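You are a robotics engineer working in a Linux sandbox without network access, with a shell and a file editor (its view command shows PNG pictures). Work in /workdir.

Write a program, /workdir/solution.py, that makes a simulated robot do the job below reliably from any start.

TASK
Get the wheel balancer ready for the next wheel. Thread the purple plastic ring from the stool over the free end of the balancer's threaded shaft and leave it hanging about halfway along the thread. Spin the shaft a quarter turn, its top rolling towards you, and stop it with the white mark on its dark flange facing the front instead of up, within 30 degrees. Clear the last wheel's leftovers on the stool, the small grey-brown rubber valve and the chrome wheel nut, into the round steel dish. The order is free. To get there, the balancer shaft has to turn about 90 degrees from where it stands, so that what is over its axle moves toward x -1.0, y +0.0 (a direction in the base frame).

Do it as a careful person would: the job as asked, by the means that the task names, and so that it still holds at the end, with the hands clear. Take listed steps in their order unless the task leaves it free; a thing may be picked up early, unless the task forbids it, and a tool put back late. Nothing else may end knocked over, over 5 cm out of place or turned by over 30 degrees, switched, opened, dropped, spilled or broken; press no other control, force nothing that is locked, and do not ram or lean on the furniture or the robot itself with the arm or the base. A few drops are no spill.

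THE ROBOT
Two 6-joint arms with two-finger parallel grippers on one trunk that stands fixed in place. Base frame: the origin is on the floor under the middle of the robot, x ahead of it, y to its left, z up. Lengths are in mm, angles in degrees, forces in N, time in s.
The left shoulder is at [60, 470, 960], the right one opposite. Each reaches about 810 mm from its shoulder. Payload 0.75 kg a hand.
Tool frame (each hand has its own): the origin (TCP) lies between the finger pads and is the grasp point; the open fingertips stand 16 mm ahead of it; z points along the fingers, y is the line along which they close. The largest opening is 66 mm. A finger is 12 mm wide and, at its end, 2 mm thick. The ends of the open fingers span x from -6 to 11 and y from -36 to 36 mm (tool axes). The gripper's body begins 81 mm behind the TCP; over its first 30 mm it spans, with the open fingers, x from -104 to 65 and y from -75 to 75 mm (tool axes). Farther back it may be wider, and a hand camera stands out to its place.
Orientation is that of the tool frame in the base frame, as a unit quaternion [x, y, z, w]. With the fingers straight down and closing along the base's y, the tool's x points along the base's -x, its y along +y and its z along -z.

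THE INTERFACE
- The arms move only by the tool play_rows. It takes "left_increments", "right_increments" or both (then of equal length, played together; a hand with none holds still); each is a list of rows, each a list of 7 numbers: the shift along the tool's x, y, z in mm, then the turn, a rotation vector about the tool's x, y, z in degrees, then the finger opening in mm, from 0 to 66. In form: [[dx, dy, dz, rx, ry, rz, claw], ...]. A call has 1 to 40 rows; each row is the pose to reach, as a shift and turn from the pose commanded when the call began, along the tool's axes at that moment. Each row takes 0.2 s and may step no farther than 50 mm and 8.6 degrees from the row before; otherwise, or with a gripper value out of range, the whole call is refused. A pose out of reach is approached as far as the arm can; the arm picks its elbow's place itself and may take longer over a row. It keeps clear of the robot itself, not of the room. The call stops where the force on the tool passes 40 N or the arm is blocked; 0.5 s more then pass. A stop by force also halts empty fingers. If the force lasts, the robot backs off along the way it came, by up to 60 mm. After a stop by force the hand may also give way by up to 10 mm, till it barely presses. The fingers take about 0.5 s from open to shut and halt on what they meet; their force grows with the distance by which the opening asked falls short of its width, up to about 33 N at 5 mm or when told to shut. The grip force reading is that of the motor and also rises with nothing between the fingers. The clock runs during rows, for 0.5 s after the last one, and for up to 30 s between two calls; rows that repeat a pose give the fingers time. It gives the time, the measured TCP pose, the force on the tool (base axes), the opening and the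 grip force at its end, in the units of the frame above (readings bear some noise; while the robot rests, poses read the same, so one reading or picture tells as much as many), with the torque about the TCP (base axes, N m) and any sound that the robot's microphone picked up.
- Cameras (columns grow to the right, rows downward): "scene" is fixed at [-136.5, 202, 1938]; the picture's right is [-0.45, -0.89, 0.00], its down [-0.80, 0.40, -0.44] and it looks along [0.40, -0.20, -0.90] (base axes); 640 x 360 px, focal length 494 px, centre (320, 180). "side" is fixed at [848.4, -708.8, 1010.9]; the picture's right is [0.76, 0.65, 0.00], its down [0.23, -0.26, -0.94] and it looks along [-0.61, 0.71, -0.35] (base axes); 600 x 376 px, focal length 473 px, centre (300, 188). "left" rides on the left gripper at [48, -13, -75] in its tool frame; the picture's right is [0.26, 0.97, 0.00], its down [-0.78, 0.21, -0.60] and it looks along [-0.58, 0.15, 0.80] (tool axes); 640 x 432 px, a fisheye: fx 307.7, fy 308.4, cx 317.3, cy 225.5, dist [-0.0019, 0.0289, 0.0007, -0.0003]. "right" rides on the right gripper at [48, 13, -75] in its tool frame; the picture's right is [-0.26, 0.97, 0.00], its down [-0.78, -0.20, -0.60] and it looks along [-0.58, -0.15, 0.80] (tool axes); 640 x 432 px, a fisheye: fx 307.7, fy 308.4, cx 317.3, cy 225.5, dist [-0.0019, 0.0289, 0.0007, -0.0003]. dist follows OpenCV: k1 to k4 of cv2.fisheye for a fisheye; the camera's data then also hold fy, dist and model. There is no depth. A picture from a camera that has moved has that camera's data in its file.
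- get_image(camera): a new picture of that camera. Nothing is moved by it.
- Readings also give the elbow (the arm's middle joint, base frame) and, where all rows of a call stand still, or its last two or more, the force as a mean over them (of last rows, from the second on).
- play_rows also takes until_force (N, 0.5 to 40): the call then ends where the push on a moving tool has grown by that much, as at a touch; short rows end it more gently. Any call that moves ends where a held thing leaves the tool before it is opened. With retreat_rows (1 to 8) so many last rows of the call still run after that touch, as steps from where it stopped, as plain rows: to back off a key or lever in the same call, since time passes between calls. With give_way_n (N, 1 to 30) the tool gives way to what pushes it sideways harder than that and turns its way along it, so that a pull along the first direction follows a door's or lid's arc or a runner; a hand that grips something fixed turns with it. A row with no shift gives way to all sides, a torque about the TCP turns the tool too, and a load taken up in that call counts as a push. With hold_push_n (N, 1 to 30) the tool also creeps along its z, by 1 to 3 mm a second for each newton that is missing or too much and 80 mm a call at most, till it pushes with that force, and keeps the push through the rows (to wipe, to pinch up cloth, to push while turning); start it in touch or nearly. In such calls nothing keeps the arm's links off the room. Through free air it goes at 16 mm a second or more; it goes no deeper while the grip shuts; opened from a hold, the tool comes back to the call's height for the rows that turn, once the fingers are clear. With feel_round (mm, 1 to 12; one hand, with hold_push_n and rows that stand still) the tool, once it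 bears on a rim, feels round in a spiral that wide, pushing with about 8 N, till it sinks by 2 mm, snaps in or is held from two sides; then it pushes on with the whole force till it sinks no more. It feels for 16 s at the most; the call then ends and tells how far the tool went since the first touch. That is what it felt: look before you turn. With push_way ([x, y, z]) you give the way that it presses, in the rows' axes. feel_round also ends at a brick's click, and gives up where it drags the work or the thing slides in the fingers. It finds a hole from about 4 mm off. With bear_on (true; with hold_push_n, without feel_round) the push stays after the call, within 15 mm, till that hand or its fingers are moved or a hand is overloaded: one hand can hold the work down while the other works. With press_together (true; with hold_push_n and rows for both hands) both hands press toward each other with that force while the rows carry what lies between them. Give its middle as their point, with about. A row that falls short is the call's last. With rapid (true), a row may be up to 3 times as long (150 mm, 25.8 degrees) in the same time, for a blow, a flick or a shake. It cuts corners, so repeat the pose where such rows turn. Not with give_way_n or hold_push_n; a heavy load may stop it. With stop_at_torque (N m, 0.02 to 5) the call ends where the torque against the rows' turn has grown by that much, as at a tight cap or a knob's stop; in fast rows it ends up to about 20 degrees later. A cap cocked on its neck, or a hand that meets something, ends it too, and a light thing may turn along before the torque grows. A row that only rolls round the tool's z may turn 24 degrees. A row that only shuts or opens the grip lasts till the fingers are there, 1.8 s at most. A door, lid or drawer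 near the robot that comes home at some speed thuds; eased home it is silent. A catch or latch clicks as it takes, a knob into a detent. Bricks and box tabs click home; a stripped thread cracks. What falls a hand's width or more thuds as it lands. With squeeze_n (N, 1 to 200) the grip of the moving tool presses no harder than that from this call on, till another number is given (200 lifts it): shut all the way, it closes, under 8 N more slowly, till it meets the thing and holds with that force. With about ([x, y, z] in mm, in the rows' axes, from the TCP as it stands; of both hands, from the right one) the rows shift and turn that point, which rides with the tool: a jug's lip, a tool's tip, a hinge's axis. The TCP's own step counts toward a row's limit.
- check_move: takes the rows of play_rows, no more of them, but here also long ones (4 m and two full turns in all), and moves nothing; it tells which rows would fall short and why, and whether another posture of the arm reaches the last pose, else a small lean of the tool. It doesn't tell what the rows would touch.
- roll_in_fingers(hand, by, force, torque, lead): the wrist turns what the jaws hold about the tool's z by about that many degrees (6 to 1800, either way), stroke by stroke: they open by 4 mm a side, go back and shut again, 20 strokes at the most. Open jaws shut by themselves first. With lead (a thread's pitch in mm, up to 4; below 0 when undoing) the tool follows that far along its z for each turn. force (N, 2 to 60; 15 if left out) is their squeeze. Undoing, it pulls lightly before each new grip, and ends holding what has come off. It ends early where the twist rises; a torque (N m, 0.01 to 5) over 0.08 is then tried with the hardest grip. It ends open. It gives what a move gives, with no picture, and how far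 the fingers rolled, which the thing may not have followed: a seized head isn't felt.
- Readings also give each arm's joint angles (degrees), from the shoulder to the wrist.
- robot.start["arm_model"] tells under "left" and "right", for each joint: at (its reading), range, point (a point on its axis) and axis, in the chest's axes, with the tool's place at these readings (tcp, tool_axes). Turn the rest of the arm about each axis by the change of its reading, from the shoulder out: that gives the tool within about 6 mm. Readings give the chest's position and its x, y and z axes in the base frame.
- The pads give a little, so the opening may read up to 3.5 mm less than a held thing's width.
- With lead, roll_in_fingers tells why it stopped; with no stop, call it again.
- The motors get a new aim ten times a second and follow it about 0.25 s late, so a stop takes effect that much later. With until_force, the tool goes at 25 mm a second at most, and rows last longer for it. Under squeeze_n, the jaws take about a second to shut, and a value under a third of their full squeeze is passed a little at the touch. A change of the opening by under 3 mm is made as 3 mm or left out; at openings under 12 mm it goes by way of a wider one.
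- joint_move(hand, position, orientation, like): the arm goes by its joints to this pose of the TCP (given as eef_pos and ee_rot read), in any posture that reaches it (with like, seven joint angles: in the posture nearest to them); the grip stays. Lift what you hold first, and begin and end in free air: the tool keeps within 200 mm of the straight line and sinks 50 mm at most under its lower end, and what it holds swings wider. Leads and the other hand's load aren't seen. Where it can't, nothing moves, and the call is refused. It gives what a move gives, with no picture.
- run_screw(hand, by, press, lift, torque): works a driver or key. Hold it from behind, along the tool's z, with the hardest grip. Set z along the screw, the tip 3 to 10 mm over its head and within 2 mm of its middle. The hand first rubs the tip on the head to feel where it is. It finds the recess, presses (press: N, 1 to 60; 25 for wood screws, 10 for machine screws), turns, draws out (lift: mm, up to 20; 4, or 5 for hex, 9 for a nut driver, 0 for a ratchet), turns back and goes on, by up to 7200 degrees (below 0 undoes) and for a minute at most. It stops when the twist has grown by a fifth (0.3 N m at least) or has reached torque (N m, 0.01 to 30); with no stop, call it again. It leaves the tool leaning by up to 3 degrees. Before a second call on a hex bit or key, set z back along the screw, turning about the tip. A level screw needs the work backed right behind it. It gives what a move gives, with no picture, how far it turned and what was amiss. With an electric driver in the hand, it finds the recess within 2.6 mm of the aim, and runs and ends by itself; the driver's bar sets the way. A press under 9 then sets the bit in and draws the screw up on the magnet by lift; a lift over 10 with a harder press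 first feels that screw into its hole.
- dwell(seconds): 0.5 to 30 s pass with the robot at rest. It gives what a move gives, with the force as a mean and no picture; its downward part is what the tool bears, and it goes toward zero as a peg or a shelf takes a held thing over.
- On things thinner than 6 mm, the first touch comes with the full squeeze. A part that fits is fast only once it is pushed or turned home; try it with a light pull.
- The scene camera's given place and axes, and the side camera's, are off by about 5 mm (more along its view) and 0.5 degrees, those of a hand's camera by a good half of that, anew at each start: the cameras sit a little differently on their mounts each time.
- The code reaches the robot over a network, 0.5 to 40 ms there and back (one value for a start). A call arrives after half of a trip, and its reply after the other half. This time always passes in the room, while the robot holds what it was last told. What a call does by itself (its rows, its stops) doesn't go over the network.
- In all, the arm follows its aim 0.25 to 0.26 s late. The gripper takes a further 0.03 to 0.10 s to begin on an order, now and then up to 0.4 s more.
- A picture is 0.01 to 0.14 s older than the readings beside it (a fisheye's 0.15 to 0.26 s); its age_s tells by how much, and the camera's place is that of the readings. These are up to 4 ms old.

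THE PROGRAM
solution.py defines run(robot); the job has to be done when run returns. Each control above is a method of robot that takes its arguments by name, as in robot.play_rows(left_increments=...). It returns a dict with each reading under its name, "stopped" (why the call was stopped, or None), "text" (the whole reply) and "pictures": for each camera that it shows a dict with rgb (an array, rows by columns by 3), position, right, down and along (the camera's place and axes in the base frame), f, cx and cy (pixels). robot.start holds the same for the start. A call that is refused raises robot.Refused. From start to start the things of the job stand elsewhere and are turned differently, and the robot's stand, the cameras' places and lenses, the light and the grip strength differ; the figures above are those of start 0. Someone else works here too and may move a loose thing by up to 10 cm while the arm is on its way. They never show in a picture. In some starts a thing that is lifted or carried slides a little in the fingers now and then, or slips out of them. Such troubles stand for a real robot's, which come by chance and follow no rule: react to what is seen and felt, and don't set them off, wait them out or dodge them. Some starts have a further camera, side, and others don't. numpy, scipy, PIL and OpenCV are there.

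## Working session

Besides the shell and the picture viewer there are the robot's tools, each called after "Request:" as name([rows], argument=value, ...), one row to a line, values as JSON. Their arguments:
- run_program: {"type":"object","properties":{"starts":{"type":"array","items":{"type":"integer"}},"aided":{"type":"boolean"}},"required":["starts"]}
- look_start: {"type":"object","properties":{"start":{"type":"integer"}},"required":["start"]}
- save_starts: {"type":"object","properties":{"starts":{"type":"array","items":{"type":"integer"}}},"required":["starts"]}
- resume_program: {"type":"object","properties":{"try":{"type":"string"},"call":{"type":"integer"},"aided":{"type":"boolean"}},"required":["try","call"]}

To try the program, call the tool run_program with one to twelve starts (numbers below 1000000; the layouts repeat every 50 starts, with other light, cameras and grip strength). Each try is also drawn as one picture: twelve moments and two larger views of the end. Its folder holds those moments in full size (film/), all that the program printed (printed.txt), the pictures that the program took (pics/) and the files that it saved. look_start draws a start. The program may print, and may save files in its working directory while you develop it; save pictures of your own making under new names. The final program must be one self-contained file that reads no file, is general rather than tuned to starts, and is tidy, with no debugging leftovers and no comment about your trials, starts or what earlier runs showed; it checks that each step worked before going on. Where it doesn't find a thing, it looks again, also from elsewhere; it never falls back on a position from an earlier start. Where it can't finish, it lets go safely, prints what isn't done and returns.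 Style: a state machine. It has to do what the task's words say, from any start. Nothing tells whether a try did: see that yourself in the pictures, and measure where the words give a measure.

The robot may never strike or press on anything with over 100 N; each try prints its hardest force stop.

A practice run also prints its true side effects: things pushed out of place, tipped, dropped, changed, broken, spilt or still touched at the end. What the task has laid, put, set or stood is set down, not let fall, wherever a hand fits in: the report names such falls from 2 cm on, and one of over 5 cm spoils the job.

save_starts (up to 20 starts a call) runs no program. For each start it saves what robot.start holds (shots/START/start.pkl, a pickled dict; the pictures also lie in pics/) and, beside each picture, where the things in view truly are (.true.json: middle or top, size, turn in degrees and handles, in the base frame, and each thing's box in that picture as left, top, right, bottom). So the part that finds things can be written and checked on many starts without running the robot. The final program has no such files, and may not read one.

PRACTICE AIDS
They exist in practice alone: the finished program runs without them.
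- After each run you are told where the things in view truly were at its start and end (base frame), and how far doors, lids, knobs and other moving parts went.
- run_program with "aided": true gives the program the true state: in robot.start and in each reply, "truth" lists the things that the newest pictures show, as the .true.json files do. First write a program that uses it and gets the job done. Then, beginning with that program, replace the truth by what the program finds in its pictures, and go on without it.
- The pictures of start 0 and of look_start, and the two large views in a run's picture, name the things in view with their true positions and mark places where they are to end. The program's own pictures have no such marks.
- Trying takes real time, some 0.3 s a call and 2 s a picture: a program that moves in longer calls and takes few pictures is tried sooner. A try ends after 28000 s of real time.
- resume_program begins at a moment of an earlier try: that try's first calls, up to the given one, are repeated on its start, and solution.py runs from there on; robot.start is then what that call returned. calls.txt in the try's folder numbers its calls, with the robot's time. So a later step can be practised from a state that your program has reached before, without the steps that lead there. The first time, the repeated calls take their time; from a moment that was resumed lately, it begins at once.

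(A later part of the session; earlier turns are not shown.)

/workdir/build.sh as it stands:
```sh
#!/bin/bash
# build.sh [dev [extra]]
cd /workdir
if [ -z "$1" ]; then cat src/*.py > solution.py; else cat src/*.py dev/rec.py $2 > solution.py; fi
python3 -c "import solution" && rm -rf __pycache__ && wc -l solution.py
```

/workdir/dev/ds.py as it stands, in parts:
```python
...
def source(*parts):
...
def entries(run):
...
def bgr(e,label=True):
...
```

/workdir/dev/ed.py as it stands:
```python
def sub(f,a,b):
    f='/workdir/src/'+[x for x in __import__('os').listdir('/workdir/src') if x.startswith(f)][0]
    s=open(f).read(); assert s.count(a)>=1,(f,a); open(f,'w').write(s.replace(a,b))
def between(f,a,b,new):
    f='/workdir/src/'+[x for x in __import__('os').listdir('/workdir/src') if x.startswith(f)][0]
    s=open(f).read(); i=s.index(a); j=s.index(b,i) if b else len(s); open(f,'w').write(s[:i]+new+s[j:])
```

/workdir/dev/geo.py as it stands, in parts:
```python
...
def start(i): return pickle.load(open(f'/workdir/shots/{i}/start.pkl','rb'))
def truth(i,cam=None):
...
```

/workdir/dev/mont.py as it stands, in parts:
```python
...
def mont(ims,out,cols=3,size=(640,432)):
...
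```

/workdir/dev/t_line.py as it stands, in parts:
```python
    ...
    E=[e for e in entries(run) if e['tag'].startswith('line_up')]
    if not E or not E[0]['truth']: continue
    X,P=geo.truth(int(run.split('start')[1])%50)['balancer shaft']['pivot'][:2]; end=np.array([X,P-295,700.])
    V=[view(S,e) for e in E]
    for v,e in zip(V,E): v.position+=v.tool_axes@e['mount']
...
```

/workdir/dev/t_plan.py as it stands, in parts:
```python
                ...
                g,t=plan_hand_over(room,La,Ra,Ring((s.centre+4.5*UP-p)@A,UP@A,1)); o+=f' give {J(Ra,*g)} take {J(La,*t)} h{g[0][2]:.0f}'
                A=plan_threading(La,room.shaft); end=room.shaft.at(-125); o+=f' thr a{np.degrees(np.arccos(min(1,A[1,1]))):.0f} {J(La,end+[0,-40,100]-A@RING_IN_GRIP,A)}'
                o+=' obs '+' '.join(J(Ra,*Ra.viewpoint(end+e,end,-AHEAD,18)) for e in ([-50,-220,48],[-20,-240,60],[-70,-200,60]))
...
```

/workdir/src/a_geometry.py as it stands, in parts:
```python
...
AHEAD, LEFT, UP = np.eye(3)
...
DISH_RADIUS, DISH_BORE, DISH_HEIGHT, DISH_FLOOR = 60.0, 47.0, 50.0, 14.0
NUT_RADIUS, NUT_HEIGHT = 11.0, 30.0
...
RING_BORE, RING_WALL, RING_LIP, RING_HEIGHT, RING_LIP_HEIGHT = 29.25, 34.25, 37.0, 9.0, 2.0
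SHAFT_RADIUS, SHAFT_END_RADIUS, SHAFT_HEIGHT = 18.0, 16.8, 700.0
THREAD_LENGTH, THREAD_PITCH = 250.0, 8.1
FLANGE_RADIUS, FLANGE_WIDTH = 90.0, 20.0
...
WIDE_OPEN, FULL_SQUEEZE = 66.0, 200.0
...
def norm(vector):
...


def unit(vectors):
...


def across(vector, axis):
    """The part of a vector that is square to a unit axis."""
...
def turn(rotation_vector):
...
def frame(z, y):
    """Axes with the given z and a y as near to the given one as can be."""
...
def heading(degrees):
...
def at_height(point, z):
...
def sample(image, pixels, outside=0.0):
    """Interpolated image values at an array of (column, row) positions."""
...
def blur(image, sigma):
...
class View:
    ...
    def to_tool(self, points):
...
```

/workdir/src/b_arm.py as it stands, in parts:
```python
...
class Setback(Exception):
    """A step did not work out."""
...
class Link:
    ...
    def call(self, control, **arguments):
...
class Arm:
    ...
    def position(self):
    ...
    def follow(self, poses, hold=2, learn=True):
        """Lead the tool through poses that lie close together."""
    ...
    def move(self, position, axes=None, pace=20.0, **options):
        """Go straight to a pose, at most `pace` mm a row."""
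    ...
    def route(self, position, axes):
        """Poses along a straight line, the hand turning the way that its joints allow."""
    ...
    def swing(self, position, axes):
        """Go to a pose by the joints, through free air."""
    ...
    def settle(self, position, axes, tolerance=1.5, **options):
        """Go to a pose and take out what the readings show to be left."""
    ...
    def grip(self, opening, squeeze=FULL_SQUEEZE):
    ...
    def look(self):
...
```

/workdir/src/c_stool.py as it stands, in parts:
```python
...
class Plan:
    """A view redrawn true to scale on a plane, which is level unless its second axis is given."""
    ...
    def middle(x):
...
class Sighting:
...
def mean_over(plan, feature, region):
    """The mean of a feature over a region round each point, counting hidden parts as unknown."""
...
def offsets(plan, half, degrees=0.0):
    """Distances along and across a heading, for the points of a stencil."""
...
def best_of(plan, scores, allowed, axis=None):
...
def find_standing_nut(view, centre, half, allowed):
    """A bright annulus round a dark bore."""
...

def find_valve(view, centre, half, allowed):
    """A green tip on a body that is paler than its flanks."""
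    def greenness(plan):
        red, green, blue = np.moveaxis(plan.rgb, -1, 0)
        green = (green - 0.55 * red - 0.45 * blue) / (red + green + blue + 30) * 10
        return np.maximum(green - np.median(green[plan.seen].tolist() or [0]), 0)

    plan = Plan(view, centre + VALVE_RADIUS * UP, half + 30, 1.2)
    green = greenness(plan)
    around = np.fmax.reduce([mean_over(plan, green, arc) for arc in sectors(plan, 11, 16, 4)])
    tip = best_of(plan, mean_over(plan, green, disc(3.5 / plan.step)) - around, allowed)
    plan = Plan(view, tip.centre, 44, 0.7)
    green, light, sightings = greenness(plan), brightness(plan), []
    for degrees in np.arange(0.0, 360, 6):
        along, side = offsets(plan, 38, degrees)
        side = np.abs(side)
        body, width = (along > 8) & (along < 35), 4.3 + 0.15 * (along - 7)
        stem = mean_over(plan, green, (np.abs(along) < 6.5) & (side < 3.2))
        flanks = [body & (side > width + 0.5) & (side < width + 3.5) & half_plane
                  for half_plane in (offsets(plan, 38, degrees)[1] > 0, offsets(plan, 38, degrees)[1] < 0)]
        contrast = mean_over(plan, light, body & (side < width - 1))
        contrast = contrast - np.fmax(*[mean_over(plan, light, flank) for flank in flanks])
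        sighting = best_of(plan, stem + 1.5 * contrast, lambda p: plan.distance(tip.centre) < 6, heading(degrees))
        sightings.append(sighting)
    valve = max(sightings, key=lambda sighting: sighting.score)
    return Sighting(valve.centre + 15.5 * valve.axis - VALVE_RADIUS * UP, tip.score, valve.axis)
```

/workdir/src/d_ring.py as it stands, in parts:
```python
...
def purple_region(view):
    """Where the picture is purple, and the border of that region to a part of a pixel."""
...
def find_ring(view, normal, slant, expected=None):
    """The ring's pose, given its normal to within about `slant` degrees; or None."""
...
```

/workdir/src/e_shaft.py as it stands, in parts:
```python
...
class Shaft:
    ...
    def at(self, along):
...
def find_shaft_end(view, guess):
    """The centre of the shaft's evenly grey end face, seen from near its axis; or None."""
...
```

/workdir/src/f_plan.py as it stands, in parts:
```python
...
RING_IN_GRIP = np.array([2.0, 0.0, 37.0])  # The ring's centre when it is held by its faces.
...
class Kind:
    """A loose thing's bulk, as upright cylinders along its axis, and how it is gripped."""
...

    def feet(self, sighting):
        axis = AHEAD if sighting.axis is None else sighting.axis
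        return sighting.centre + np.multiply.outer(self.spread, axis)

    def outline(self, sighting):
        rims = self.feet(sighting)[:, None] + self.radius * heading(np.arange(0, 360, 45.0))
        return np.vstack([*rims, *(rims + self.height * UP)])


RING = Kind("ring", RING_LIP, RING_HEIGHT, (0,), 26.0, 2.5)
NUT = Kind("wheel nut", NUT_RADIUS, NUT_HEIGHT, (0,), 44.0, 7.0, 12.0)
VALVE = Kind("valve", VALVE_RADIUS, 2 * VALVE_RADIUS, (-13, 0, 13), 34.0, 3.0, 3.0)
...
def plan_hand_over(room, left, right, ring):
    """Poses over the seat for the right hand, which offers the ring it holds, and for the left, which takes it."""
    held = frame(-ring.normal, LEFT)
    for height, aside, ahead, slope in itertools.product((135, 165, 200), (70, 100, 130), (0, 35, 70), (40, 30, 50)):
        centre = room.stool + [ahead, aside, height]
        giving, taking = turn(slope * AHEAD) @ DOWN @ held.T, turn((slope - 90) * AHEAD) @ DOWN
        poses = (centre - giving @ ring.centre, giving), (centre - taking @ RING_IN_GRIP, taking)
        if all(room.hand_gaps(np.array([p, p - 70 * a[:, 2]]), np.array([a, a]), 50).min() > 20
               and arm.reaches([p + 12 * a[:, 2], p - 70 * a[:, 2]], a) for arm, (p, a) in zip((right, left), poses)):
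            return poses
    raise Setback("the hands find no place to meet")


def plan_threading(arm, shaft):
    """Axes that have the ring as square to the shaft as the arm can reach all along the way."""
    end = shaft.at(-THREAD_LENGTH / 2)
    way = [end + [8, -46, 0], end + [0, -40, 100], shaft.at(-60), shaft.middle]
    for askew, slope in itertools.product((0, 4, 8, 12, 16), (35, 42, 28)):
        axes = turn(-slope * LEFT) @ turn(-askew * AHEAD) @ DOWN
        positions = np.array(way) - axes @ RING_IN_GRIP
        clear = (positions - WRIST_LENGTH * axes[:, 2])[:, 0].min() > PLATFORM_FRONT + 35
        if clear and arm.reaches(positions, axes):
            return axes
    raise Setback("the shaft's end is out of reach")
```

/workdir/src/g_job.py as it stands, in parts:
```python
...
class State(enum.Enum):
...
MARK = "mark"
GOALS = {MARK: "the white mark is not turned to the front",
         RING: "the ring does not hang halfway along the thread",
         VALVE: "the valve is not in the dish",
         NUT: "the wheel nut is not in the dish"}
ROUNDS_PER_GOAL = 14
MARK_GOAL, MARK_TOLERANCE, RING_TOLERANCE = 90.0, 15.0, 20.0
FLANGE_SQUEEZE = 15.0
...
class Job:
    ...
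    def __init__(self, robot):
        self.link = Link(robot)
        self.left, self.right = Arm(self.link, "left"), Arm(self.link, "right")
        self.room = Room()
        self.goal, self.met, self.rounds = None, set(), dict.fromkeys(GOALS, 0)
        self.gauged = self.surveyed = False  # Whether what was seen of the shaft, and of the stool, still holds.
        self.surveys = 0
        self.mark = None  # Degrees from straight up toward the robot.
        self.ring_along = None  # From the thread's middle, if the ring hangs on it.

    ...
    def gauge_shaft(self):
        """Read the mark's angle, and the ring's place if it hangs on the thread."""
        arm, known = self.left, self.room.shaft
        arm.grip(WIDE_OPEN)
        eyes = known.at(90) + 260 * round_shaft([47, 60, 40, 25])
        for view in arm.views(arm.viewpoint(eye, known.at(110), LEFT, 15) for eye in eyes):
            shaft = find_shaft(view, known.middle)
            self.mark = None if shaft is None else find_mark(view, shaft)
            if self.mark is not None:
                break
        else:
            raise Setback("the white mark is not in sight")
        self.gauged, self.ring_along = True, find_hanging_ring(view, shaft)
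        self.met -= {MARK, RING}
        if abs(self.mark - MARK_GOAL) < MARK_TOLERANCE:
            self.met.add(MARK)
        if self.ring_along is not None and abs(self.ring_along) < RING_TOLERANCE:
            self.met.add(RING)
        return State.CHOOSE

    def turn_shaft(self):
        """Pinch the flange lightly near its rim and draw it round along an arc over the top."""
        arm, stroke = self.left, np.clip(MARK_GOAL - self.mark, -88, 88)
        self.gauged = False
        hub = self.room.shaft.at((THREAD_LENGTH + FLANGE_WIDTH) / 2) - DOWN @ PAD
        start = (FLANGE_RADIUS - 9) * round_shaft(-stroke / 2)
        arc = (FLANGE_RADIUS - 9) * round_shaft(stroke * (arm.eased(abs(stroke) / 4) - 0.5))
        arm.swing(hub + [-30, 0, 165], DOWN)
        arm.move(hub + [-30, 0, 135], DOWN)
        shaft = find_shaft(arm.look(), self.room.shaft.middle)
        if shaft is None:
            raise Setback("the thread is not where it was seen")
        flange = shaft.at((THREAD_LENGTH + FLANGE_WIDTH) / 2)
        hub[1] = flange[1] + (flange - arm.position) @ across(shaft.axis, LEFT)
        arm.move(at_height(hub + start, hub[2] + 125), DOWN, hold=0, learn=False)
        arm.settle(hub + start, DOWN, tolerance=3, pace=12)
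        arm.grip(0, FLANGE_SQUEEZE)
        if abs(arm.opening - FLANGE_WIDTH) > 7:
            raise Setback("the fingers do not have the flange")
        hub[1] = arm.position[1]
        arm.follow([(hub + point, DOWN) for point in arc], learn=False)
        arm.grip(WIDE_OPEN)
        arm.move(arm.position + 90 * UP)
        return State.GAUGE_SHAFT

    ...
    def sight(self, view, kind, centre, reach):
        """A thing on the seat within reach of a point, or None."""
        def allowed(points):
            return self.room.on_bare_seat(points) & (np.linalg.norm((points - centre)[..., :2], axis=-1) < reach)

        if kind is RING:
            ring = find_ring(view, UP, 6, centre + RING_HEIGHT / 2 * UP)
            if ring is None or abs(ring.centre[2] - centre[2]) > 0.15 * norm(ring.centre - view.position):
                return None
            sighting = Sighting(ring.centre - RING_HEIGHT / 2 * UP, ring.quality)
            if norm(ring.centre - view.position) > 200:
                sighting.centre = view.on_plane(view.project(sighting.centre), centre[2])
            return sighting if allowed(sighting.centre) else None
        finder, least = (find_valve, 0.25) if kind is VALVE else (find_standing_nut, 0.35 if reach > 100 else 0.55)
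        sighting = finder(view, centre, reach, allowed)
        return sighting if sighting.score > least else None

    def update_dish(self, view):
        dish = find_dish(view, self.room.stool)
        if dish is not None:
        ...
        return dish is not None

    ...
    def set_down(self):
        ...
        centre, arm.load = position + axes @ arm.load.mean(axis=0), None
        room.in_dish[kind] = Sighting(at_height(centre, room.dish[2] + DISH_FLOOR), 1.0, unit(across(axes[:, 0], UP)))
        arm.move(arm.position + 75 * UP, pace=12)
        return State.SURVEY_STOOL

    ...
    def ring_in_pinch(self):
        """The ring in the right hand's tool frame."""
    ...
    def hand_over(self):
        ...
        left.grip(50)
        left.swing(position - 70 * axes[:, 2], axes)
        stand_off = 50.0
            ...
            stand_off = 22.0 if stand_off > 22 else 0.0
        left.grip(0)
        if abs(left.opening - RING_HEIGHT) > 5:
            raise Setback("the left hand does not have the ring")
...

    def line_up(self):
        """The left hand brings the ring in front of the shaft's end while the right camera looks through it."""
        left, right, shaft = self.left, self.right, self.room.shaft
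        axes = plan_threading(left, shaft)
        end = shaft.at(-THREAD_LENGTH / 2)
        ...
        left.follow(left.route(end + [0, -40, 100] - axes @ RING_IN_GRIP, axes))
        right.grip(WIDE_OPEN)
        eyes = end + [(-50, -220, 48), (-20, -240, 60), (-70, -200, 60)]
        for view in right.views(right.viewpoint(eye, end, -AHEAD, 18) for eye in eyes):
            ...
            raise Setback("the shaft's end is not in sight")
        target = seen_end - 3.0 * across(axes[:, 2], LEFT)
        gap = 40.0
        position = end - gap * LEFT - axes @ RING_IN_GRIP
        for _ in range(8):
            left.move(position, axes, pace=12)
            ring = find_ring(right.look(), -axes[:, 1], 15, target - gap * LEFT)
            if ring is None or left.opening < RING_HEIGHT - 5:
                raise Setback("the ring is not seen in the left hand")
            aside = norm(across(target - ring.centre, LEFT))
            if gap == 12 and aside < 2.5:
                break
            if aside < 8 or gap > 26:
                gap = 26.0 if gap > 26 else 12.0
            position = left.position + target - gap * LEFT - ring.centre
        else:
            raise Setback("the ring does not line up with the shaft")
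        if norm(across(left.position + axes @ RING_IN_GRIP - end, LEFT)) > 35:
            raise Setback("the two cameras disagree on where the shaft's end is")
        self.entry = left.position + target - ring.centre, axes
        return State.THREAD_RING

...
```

```bash
cd /workdir && python3 - <<'E'
import sys; sys.path.insert(0,'dev')
from ed import *
sub('a','18.0, 16.8, 700.0','18.0, 17.0, 700.0')
sub('b','''                continue
            yield self.look()''','''                continue
            self.link.call("dwell", seconds=0.5)
            yield self.look()''')
sub('g','90.0, 15.0, 20.0','90.0, 12.0, 20.0')
between('g','        arm.move(at_height(hub + start, hub[2] + 125)','        arm.grip(WIDE_OPEN)\n        arm.move(arm.position + 90','''        axes = frame(across(-UP, shaft.axis), shaft.axis)
        arm.move(at_height(hub + start, hub[2] + 125), axes, hold=0, learn=False)
        arm.settle(hub + start, axes, tolerance=3, pace=12)
        arm.grip(0, FLANGE_SQUEEZE)
        if not FLANGE_WIDTH - 6 < arm.opening < FLANGE_WIDTH + 12:
            raise Setback("the fingers do not have the flange")
        hub[1] = arm.position[1]
        arm.follow([(hub + point, axes) for point in arc], learn=False)
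''')
between('g','        left.swing(position - 70 * axes','        left.grip(0)\n','''        left.swing(position - 80 * axes[:, 2], axes)
        normal, stand_off = right.axes @ held.normal, 60.0
        for _ in range(8):
            left.move(centre - axes @ RING_IN_GRIP - stand_off * axes[:, 2], axes, pace=12)
            view = left.look()
            ring = find_ring(view, normal, 15, centre)
            if ring is None or norm(ring.centre - centre) > 25 + stand_off:
                self.ring_in_pinch()
                raise Setback("the left hand does not see the ring")
            centre, normal = ring.centre, ring.normal
            miss = view.to_tool(centre) - RING_IN_GRIP
            if stand_off == 0 and np.all(np.abs(miss) < [3, 4, 2.5]):
                break
            if stand_off > 0:
                axes = frame(across(axes[:, 2], normal), -normal)
            stand_off = 26.0 if stand_off > 26 or norm(miss[:2]) > 12 else 0.0
''')
sub('f','np.array([p, p - 70 * a[:, 2]])','np.array([p, p - 80 * a[:, 2]])')
sub('f','[p + 12 * a[:, 2], p - 70 * a[:, 2]]','[p + 20 * a[:, 2], p - 80 * a[:, 2]]')
between('g','        target = seen_end - 3.0','        self.entry =','''        target = seen_end - 3.0 * across(axes[:, 2], LEFT)
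        stages = [np.array(offset) for offset in ((0, -40, 100), (0, -38, 60), (0, -30, 0), (0, -14, 0))]
        for _ in range(10):
            ring = find_ring(view, -axes[:, 1], 15, target + stages[0])
            if ring is None or left.opening < RING_HEIGHT - 5:
                raise Setback("the ring is not seen in the left hand")
            aside = norm(across(target + stages[0] - ring.centre, LEFT))
            if len(stages) == 1 and aside < 2.5:
                break
            if len(stages) > 2 or (len(stages) == 2 and aside < 10):
                stages.pop(0)
            left.move(left.position + target + stages[0] - ring.centre, axes, pace=12)
            view = right.look()
        else:
            raise Setback("the ring does not line up with the shaft")
        if norm(across(left.position + axes @ RING_IN_GRIP - end, LEFT)) > 45:
            raise Setback("the two cameras disagree on where the shaft's end is")
''')
sub('g','        self.ring_along = None  # From','        self.entry = None  # The left hand\'s pose with the ring on the shaft\'s very end.\n        self.ring_along = None  # From')
E
cat > /tmp/t.py <<'E'
import sys; sys.path.insert(0,'/workdir/dev')
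from ds import *
import geo
S=source(); globals().update({k:v for k,v in S.__dict__.items() if not k.startswith('_')})
ims=[]
for n in (0,1,3,8,9,10):
    run=f'/workdir/runs/014_start{n}'
    X,P=geo.truth(n)['balancer shaft']['pivot'][:2]; end=np.array([X,P-295,700.])
    e=[e for e in entries(run) if e['tag'].startswith('line_up')][0]
    v=view(S,e); se=find_shaft_end(v,end); t=np.array(e['truth']['purple hub ring']['centre']); r=find_ring(v,-LEFT,15,se+[0,-40,100])
    print(n,t-end,r and (r.centre-se,round(r.quality,2))); ims.append(bgr(e))
mont(ims,'/workdir/m.png',3,(420,284))
E
python3 /tmp/t.py
```

```text
0 [  5. -28.  86.] (array([ 10.3, -21.1,  85.3]), np.float64(0.94))
1 [  8. -32.  95.] (array([  5.8, -30.2,  93.4]), np.float64(0.8))
3 [  2. -45. 100.] (array([ -1.9, -44.2,  99. ]), np.float64(0.71))
8 [  9. -36.  84.] (array([  4.2, -31.6,  84.9]), np.float64(0.9))
9 [ -1. -35.  92.] (array([  2. , -30.1,  92.5]), np.float64(0.71))
10 [ -3. -15.  92.] (array([  2.5, -14.2,  90. ]), np.float64(0.82))
```

View /workdir/m.png

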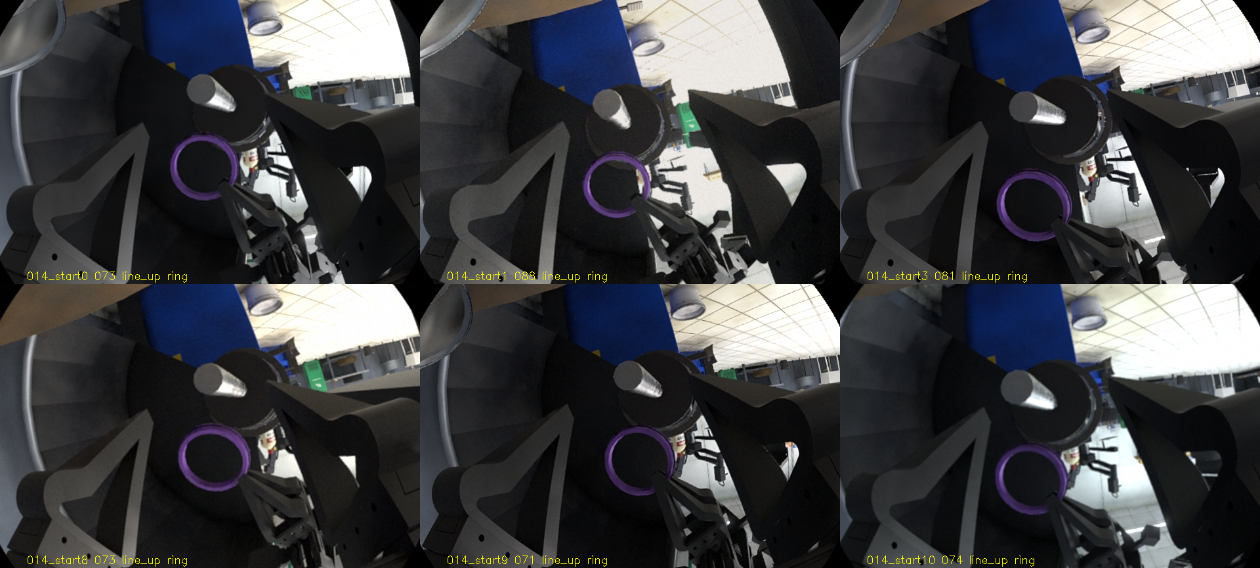

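```bash
cd /workdir && python3 - <<'E'
import sys; sys.path.insert(0,'dev')
from ed import *
between('f','def plan_threading','    for askew','''def plan_threading(arm, end):
    """Axes that have the ring as square to the shaft as the arm can reach, from before its end to its middle."""
    way = end + [(5, -38, 0), (0, -40, 100), (0, THREAD_LENGTH / 4, 0), (0, THREAD_LENGTH / 2, 0)]
''')
sub('f','positions = np.array(way) - axes','positions = way - axes')
sub('f','(0, 4, 8, 12, 16), (35, 42, 28)','(0, 4, 8, 12, 16, 20), (35, 42, 28)')
between('g','        left, right, shaft = self.left, self.right, self.room.shaft\n        axes = plan_thr','        right.grip(WIDE_OPEN)\n        eyes','''        left, right, end = self.left, self.right, self.room.shaft.at(-THREAD_LENGTH / 2)
        stages = [np.array(offset) for offset in ((0, -40, 100), (0, -34, 60), (0, -26, 0), (0, -14, 0))]
        axes = plan_threading(left, end)
        self.gauged = False
        left.follow(left.route(end + stages[0] - axes @ RING_IN_GRIP, axes))
''')
between('g','        stages = [np.array(offset) for offset in ((0, -40, 100), (0, -38','        return State.THREAD_RING','''        for look in range(10):
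            ring = find_ring(view, -axes[:, 1], 15, target + stages[0])
            if ring is None or left.opening < RING_HEIGHT - 5:
                raise Setback("the ring is not seen in the left hand")
            entry = left.position + left.axes @ RING_IN_GRIP + target - ring.centre
            aside = norm(across(target + stages[0] - ring.centre, LEFT))
            if len(stages) == 1 and aside < 2.5:
                break
            if len(stages) > 2 or (len(stages) == 2 and aside < 10):
                stages.pop(0)
            if look == 0:
                axes = plan_threading(left, entry)
            left.move(entry + stages[0] - axes @ RING_IN_GRIP, axes, pace=12)
            view = right.look()
        else:
            raise Setback("the ring does not line up with the shaft")
        if norm(across(entry - end, LEFT)) > 45:
            raise Setback("the two cameras disagree on where the shaft's end is")
        self.entry = entry - axes @ RING_IN_GRIP, axes
''')
sub('c','def find_valve(','''def find_lying_nut(view, centre, half, allowed):
    """A nut-sized oblong that stands out from the smooth seat all round."""
    plan = Plan(view, centre + NUT_RADIUS * UP, half + 30, 1.0)
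    seat = cv2.medianBlur(plan.rgb.astype(np.uint8), 51).astype(np.float32)
    unlike = np.log((blur(plan.rgb, 0.8) + 20) / (seat + 20))
    shade = unlike.mean(axis=-1)
    unlike = np.maximum(shade, -0.6 * shade) + 2 * np.linalg.norm(unlike - shade[..., None], axis=-1)
    unlike = np.clip((unlike - 0.12) / 0.18, 0, 1)
    plan.seen &= sample(cv2.dilate(purple_region(view)[0].astype(np.float32), np.ones((5, 5))), plan.pixels) == 0
    sightings = []
    for degrees in np.arange(0.0, 180, 7.5):
        along, side = np.abs(offsets(plan, 28, degrees))
        beyond = np.maximum(along - NUT_HEIGHT / 2, side - NUT_RADIUS + 1)
        scores = mean_over(plan, unlike, beyond < -0.5) - mean_over(plan, unlike, (beyond > 0.5) & (beyond < 6))
        sightings.append(best_of(plan, scores, allowed, heading(degrees)))
    nut = max(sightings, key=lambda sighting: sighting.score)
    return Sighting(nut.centre - NUT_RADIUS * UP, nut.score, nut.axis)


def find_valve(''')
between('f','    def feet(self','    def outline','''    def feet(self, sighting):
        return sighting.centre + np.multiply.outer(self.spread, 0 * UP if sighting.axis is None else sighting.axis)

''')
sub('f','NUT = Kind("wheel nut", NUT_RADIUS, NUT_HEIGHT, (0,), 44.0, 7.0, 12.0)','NUT = Kind("wheel nut", NUT_RADIUS, NUT_HEIGHT, (-5, 5), 44.0, 4.0, 12.0)')
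between('g','        finder, least = (find_valve','    def update_dish','''        if kind is VALVE:
            valve = find_valve(view, centre, reach, allowed)
            return valve if valve.score > 0.25 else None
        standing = find_standing_nut(view, centre, reach, allowed)
        if standing.score > 0.55:
            return standing
        lying = find_lying_nut(view, centre, reach, allowed)
        return lying if lying.score > 0.5 else None

''')
sub('g','''        room.in_dish[kind] = Sighting(at_height(centre, room.dish[2] + DISH_FLOOR), 1.0, unit(across(axes[:, 0], UP)))
''','''        axis = unit(across(axes[:, 0], UP)) if kind is VALVE else None
        room.in_dish[kind] = Sighting(at_height(centre, room.dish[2] + DISH_FLOOR), 1.0, axis)
''')
E
sed -i 's/plan_threading(La,room.shaft)/plan_threading(La,room.shaft.at(-125))/' dev/t_plan.py
cat > dev/x_drop.py <<'E'
def PREPARE(job):
    job.met|={MARK,RING}; job.rounds[RING]=99
    dropped=set(); down=job.set_down
    def set_down():
        if job.goal in dropped: return down()
        dropped.add(job.goal); a=job.right
        a.move(a.position-15*UP, a.axes@turn([0,20,0]) if job.goal is NUT else a.axes); a.grip(50); a.load=None
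        raise Setback('dropped on purpose')
    job.set_down=set_down
    if job.link.robot.start['left_eef_pos'][0]%2<1: GOALS[VALVE]=GOALS.pop(VALVE)
E
./build.sh dev dev/x_drop.py
```

```text
1603 solution.py
```

Request:
run_program(starts=[12,13,14,15,16,17], aided=true)

```text
start 12: the program ran to its end; ended at 311 s after 181 calls; force stops 0; side effects: none; picture: runs/015_start12/film.png
truly, at the start (base frame, mm): purple hub ring middle [415.0, -151.0, 640.0], turned 100.0 degrees; balancer shaft thread top [520.0, 240.0, 718.0], turned 0.0 degrees; balancer shaft middle [520.0, 384.0, 700.0], turned to 0.0 degrees (shut 0.0, open 360.0); perished snap-in valve middle [428.0, -234.0, 644.0], turned 108.0 degrees; top dish top [570.0, -105.0, 649.0], turned -83.0 degrees; chrome wheel nut middle [590.0, -202.0, 650.0], turned 25.0 degrees; steel parts dish middle [570.0, -105.0, 660.0], turned -83.0 degrees; balancer hood middle [816.0, 351.0, 844.0], turned to 72.0 degrees (shut 0.0, open 72.0); workshop stool middle [500.0, -150.0, 318.0], turned -90.0 degrees
truly, at the end (base frame, mm): purple hub ring middle [415.0, -151.0, 640.0], turned 100.0 degrees; balancer shaft thread top [520.0, 240.0, 718.0], turned 0.0 degrees; balancer shaft middle [520.0, 384.0, 700.0], turned to 0.0 degrees (shut 0.0, open 360.0); perished snap-in valve middle [578.0, -85.0, 654.0], turned -93.0 degrees; top dish top [570.0, -105.0, 649.0], turned -83.0 degrees; chrome wheel nut middle [605.0, -238.0, 645.0], turned 27.0 degrees
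truly, parts that move: balancer shaft turns from 0 (shut) to 360 (open) degrees: 0 at the start, 0 to 0 on the way, 0 at the end; balancer hood turns from 0 (shut) to 72 (open) degrees: 72 at the start, 72 to 72 on the way, 72 at the end
Setback in SET_DOWN: dropped on purpose
Setback in SET_DOWN: dropped on purpose
Setback in PICK: the wheel nut is no longer where it was seen
Setback in PICK: the wheel nut is no longer where it was seen
Setback in PICK: the hand does not get over the wheel nut
Setback in PICK: the wheel nut is no longer where it was seen
Setback in PICK: the right hand finds no pose with room for it
Setback in PICK: the wheel nut is no longer where it was seen
Not done: the ring does not hang halfway along the thread.
Not done: the wheel nut is not in the dish.

start 13: the program ran to its end; ended at 408 s after 219 calls; force stops 0; side effects: none; picture: runs/015_start13/film.png
truly, at the start (base frame, mm): purple hub ring middle [261.0, -246.0, 640.0], turned -32.0 degrees; balancer shaft thread top [370.0, 90.0, 718.0], turned 0.0 degrees; balancer shaft middle [370.0, 234.0, 700.0], turned to 0.0 degrees (shut 0.0, open 360.0); perished snap-in valve middle [340.0, -356.0, 644.0], turned -179.0 degrees; top dish top [409.0, -238.0, 649.0], turned -77.0 degrees; chrome wheel nut middle [440.0, -371.0, 650.0], turned 22.0 degrees; steel parts dish middle [409.0, -238.0, 660.0], turned -77.0 degrees; balancer hood middle [666.0, 201.0, 844.0], turned to 72.0 degrees (shut 0.0, open 72.0)
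truly, at the end (base frame, mm): purple hub ring middle [261.0, -246.0, 640.0], turned -32.0 degrees; balancer shaft thread top [370.0, 90.0, 718.0], turned 0.0 degrees; balancer shaft middle [370.0, 234.0, 700.0], turned to 0.0 degrees (shut 0.0, open 360.0); perished snap-in valve middle [410.0, -221.0, 658.0], turned -176.0 degrees; top dish top [409.0, -238.0, 649.0], turned -77.0 degrees; chrome wheel nut middle [395.0, -393.0, 645.0], turned -43.0 degrees; steel parts dish middle [409.0, -238.0, 660.0], turned -77.0 degrees; balancer hood middle [666.0, 201.0, 844.0], turned to 72.0 degrees (shut 0.0, open 72.0); workshop stool middle [350.0, -300.0, 318.0], turned -90.0 degrees
truly, parts that move: balancer shaft turns from 0 (shut) to 360 (open) degrees: 0 at the start, 0 to 0 on the way, 0 at the end; balancer hood turns from 0 (shut) to 72 (open) degrees: 72 at the start, 72 to 72 on the way, 72 at the end
Setback in SET_DOWN: dropped on purpose
Setback in PICK: the hand does not get over the wheel nut
Setback in PICK: the hand does not get over the wheel nut
Setback in PICK: the hand does not get over the wheel nut
Setback in PICK: the wheel nut is no longer where it was seen
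Setback in PICK: the hand does not get over the wheel nut
Setback in PICK: the hand does not get over the wheel nut
Setback in SET_DOWN: dropped on purpose
Not done: the ring does not hang halfway along the thread.
Not done: the wheel nut is not in the dish.

start 14: the program ran to its end; ended at 337 s after 201 calls; force stops 0; side effects: hub ring purple on the floor; picture: runs/015_start14/film.png
truly, at the start (base frame, mm): purple hub ring middle [283.0, -281.0, 640.0], turned 64.0 degrees; balancer shaft thread top [420.0, 140.0, 718.0], turned 0.0 degrees; balancer shaft middle [420.0, 284.0, 700.0], turned to 0.0 degrees (shut 0.0, open 360.0); perished snap-in valve middle [373.0, -371.0, 644.0], turned 25.0 degrees; top dish top [463.0, -183.0, 649.0], turned 94.0 degrees; chrome wheel nut middle [353.0, -284.0, 650.0], turned 69.0 degrees; steel parts dish middle [463.0, -183.0, 660.0], turned 94.0 degrees; balancer hood middle [716.0, 251.0, 844.0], turned to 72.0 degrees (shut 0.0, open 72.0); workshop stool middle [400.0, -250.0, 318.0], turned -90.0 degrees
truly, at the end (base frame, mm): purple hub ring middle [-104.0, -455.0, 4.0], turned -115.0 degrees; balancer shaft thread top [420.0, 140.0, 718.0], turned 0.0 degrees; balancer shaft middle [420.0, 284.0, 700.0], turned to 0.0 degrees (shut 0.0, open 360.0); perished snap-in valve middle [479.0, -193.0, 658.0], turned 46.0 degrees; top dish top [463.0, -183.0, 649.0], turned 93.0 degrees; chrome wheel nut middle [442.0, -182.0, 659.0], turned 85.0 degrees; steel parts dish middle [463.0, -183.0, 660.0], turned 93.0 degrees; balancer hood middle [716.0, 251.0, 844.0], turned to 72.0 degrees (shut 0.0, open 72.0); distance gauge arm middle [457.0, 592.0, 802.0], slid to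 -0.0 (shut 0.0, open 190.0); workshop stool middle [400.0, -250.0, 318.0], turned -90.0 degrees
truly, parts that move: balancer shaft turns from 0 (shut) to 360 (open) degrees: 0 at the start, 0 to 0 on the way, 0 at the end; balancer hood turns from 0 (shut) to 72 (open) degrees: 72 at the start, 72 to 72 on the way, 72 at the end; distance gauge arm slides from 0 (shut) to 190 (open) mm: -0 at the start, -0 to -0 on the way, -0 at the end
Setback in SET_DOWN: dropped on purpose
Setback in PICK: the right hand finds no pose with room for it
Setback in PICK: the hand does not get over the wheel nut
Setback in PICK: the right hand finds no pose with room for it
Setback in PICK: the wheel nut is no longer where it was seen
Setback in PICK: the hand does not get over the wheel nut
Setback in SET_DOWN: dropped on purpose
Not done: the ring does not hang halfway along the thread.
Not done: the wheel nut is not in the dish.

start 15: the program ran to its end; ended at 302 s after 188 calls; force stops 0; side effects: spare nut on the floor; picture: runs/015_start15/film.png
truly, at the start (base frame, mm): purple hub ring middle [300.0, -175.0, 640.0], turned -84.0 degrees; balancer shaft thread top [420.0, 140.0, 718.0], turned 0.0 degrees; balancer shaft middle [420.0, 284.0, 700.0], turned to 0.0 degrees (shut 0.0, open 360.0); perished snap-in valve middle [381.0, -341.0, 644.0], turned 130.0 degrees; top dish top [460.0, -232.0, 649.0], turned 89.0 degrees; chrome wheel nut middle [295.0, -291.0, 650.0], turned -85.0 degrees; steel parts dish middle [460.0, -232.0, 660.0], turned 89.0 degrees; balancer hood middle [716.0, 251.0, 844.0], turned to 72.0 degrees (shut 0.0, open 72.0); workshop stool middle [400.0, -250.0, 318.0], turned -90.0 degrees
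truly, at the end (base frame, mm): purple hub ring middle [300.0, -175.0, 640.0], turned -84.0 degrees; balancer shaft thread top [420.0, 140.0, 718.0], turned 0.0 degrees; balancer shaft middle [420.0, 284.0, 700.0], turned to 0.0 degrees (shut 0.0, open 360.0); perished snap-in valve middle [474.0, -223.0, 658.0], turned 128.0 degrees; top dish top [460.0, -232.0, 649.0], turned 89.0 degrees; chrome wheel nut middle [485.0, -497.0, 10.0], turned 34.0 degrees; steel parts dish middle [460.0, -232.0, 660.0], turned 89.0 degrees; balancer hood middle [716.0, 251.0, 844.0], turned to 72.0 degrees (shut 0.0, open 72.0); distance gauge arm middle [458.0, 592.0, 802.0], slid to -0.0 (shut 0.0, open 190.0)
truly, parts that move: balancer shaft turns from 0 (shut) to 360 (open) degrees: 0 at the start, 0 to 0 on the way, 0 at the end; balancer hood turns from 0 (shut) to 72 (open) degrees: 72 at the start, 72 to 72 on the way, 72 at the end; distance gauge arm slides from 0 (shut) to 190 (open) mm: -0 at the start, -0 to -0 on the way, -0 at the end
Setback in SET_DOWN: dropped on purpose
Setback in PICK: the hand does not get over the wheel nut
Setback in SET_DOWN: dropped on purpose
Setback in PICK: the right hand finds no pose with room for it
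Setback in PICK: the hand does not get over the wheel nut
Setback in PICK: the wheel nut is no longer where it was seen
Setback in PICK: the hand does not get over the wheel nut
Setback in PICK: the right hand finds no pose with room for it
Not done: the ring does not hang halfway along the thread.
Not done: the wheel nut is not in the dish.

start 16: the program ran to its end; ended at 310 s after 200 calls; force stops 0; side effects: none; picture: runs/015_start16/film.png
truly, at the start (base frame, mm): purple hub ring middle [330.0, -113.0, 640.0], turned -167.0 degrees; balancer shaft thread top [420.0, 190.0, 718.0], turned 0.0 degrees; balancer shaft middle [420.0, 334.0, 700.0], turned to 0.0 degrees (shut 0.0, open 360.0); perished snap-in valve middle [418.0, -319.0, 644.0], turned -79.0 degrees; top dish top [476.0, -155.0, 649.0], turned 86.0 degrees; chrome wheel nut middle [349.0, -204.0, 650.0], turned -53.0 degrees; steel parts dish middle [476.0, -155.0, 660.0], turned 86.0 degrees
truly, at the end (base frame, mm): purple hub ring middle [330.0, -113.0, 640.0], turned -167.0 degrees; balancer shaft thread top [420.0, 190.0, 718.0], turned 0.0 degrees; balancer shaft middle [420.0, 334.0, 700.0], turned to 0.0 degrees (shut 0.0, open 360.0); perished snap-in valve middle [493.0, -146.0, 656.0], turned 31.0 degrees; top dish top [476.0, -155.0, 649.0], turned 86.0 degrees; chrome wheel nut middle [455.0, -163.0, 659.0], turned -114.0 degrees; steel parts dish middle [476.0, -155.0, 660.0], turned 86.0 degrees; balancer hood middle [716.0, 301.0, 844.0], turned to 72.0 degrees (shut 0.0, open 72.0)
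truly, parts that move: balancer shaft turns from 0 (shut) to 360 (open) degrees: 0 at the start, 0 to 0 on the way, 0 at the end; balancer hood turns from 0 (shut) to 72 (open) degrees: 72 at the start, 72 to 72 on the way, 72 at the end
Setback in SET_DOWN: dropped on purpose
Setback in PICK: the valve is no longer where it was seen
Setback in SET_DOWN: dropped on purpose
Setback in PICK: stopped in row 8 (right hand): the held thing left the tool; the commanded pose is now the measured one
Setback in PICK: stopped in row 8 (right hand): the held thing left the tool; the commanded pose is now the measured one
Setback in PICK: the wheel nut is no longer where it was seen
Setback in PICK: the wheel nut is no longer where it was seen
Setback in PICK: the hand does not get over the wheel nut
Setback in PICK: the wheel nut is no longer where it was seen
Not done: the ring does not hang halfway along the thread.
Not done: the wheel nut is not in the dish.

start 17: the program ran to its end; ended at 458 s after 234 calls; force stops 0; side effects: none; picture: runs/015_start17/film.png
truly, at the start (base frame, mm): purple hub ring middle [285.0, -321.0, 640.0], turned -176.0 degrees; balancer shaft thread top [420.0, 90.0, 718.0], turned 0.0 degrees; balancer shaft middle [420.0, 234.0, 700.0], turned to 0.0 degrees (shut 0.0, open 360.0); perished snap-in valve middle [319.0, -408.0, 644.0], turned 110.0 degrees; top dish top [481.0, -248.0, 649.0], turned -6.0 degrees; chrome wheel nut middle [386.0, -302.0, 650.0], turned 73.0 degrees; steel parts dish middle [481.0, -248.0, 660.0], turned -6.0 degrees; balancer hood middle [716.0, 201.0, 844.0], turned to 72.0 degrees (shut 0.0, open 72.0); workshop stool middle [400.0, -300.0, 318.0], turned -90.0 degrees
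truly, at the end (base frame, mm): purple hub ring middle [281.0, -325.0, 640.0], turned -174.0 degrees; balancer shaft thread top [420.0, 90.0, 718.0], turned 0.0 degrees; balancer shaft middle [420.0, 234.0, 700.0], turned to 0.0 degrees (shut 0.0, open 360.0); perished snap-in valve middle [469.0, -231.0, 658.0], turned 51.0 degrees; top dish top [481.0, -248.0, 649.0], turned -7.0 degrees; chrome wheel nut middle [478.0, -264.0, 659.0], turned 97.0 degrees; steel parts dish middle [481.0, -248.0, 660.0], turned -7.0 degrees; distance gauge arm middle [457.0, 542.0, 802.0], slid to -0.0 (shut 0.0, open 190.0); balancer hood middle [716.0, 201.0, 844.0], turned to 72.0 degrees (shut 0.0, open 72.0); workshop stool middle [400.0, -300.0, 318.0], turned -90.0 degrees
truly, parts that move: balancer shaft turns from 0 (shut) to 360 (open) degrees: 0 at the start, 0 to 0 on the way, 0 at the end; balancer hood turns from 0 (shut) to 72 (open) degrees: 72 at the start, 72 to 72 on the way, 72 at the end; distance gauge arm slides from 0 (shut) to 190 (open) mm: -0 at the start, -0 to -0 on the way, -0 at the end
Setback in SET_DOWN: dropped on purpose
Setback in PICK: the hand does not get over the wheel nut
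Setback in PICK: the hand does not get over the wheel nut
Setback in PICK: the right hand finds no pose with room for it
Setback in PICK: the hand does not get over the wheel nut
Setback in PICK: the wheel nut is no longer where it was seen
Setback in SET_DOWN: dropped on purpose
Not done: the ring does not hang halfway along the thread.
Not done: the wheel nut is not in the dish.
```

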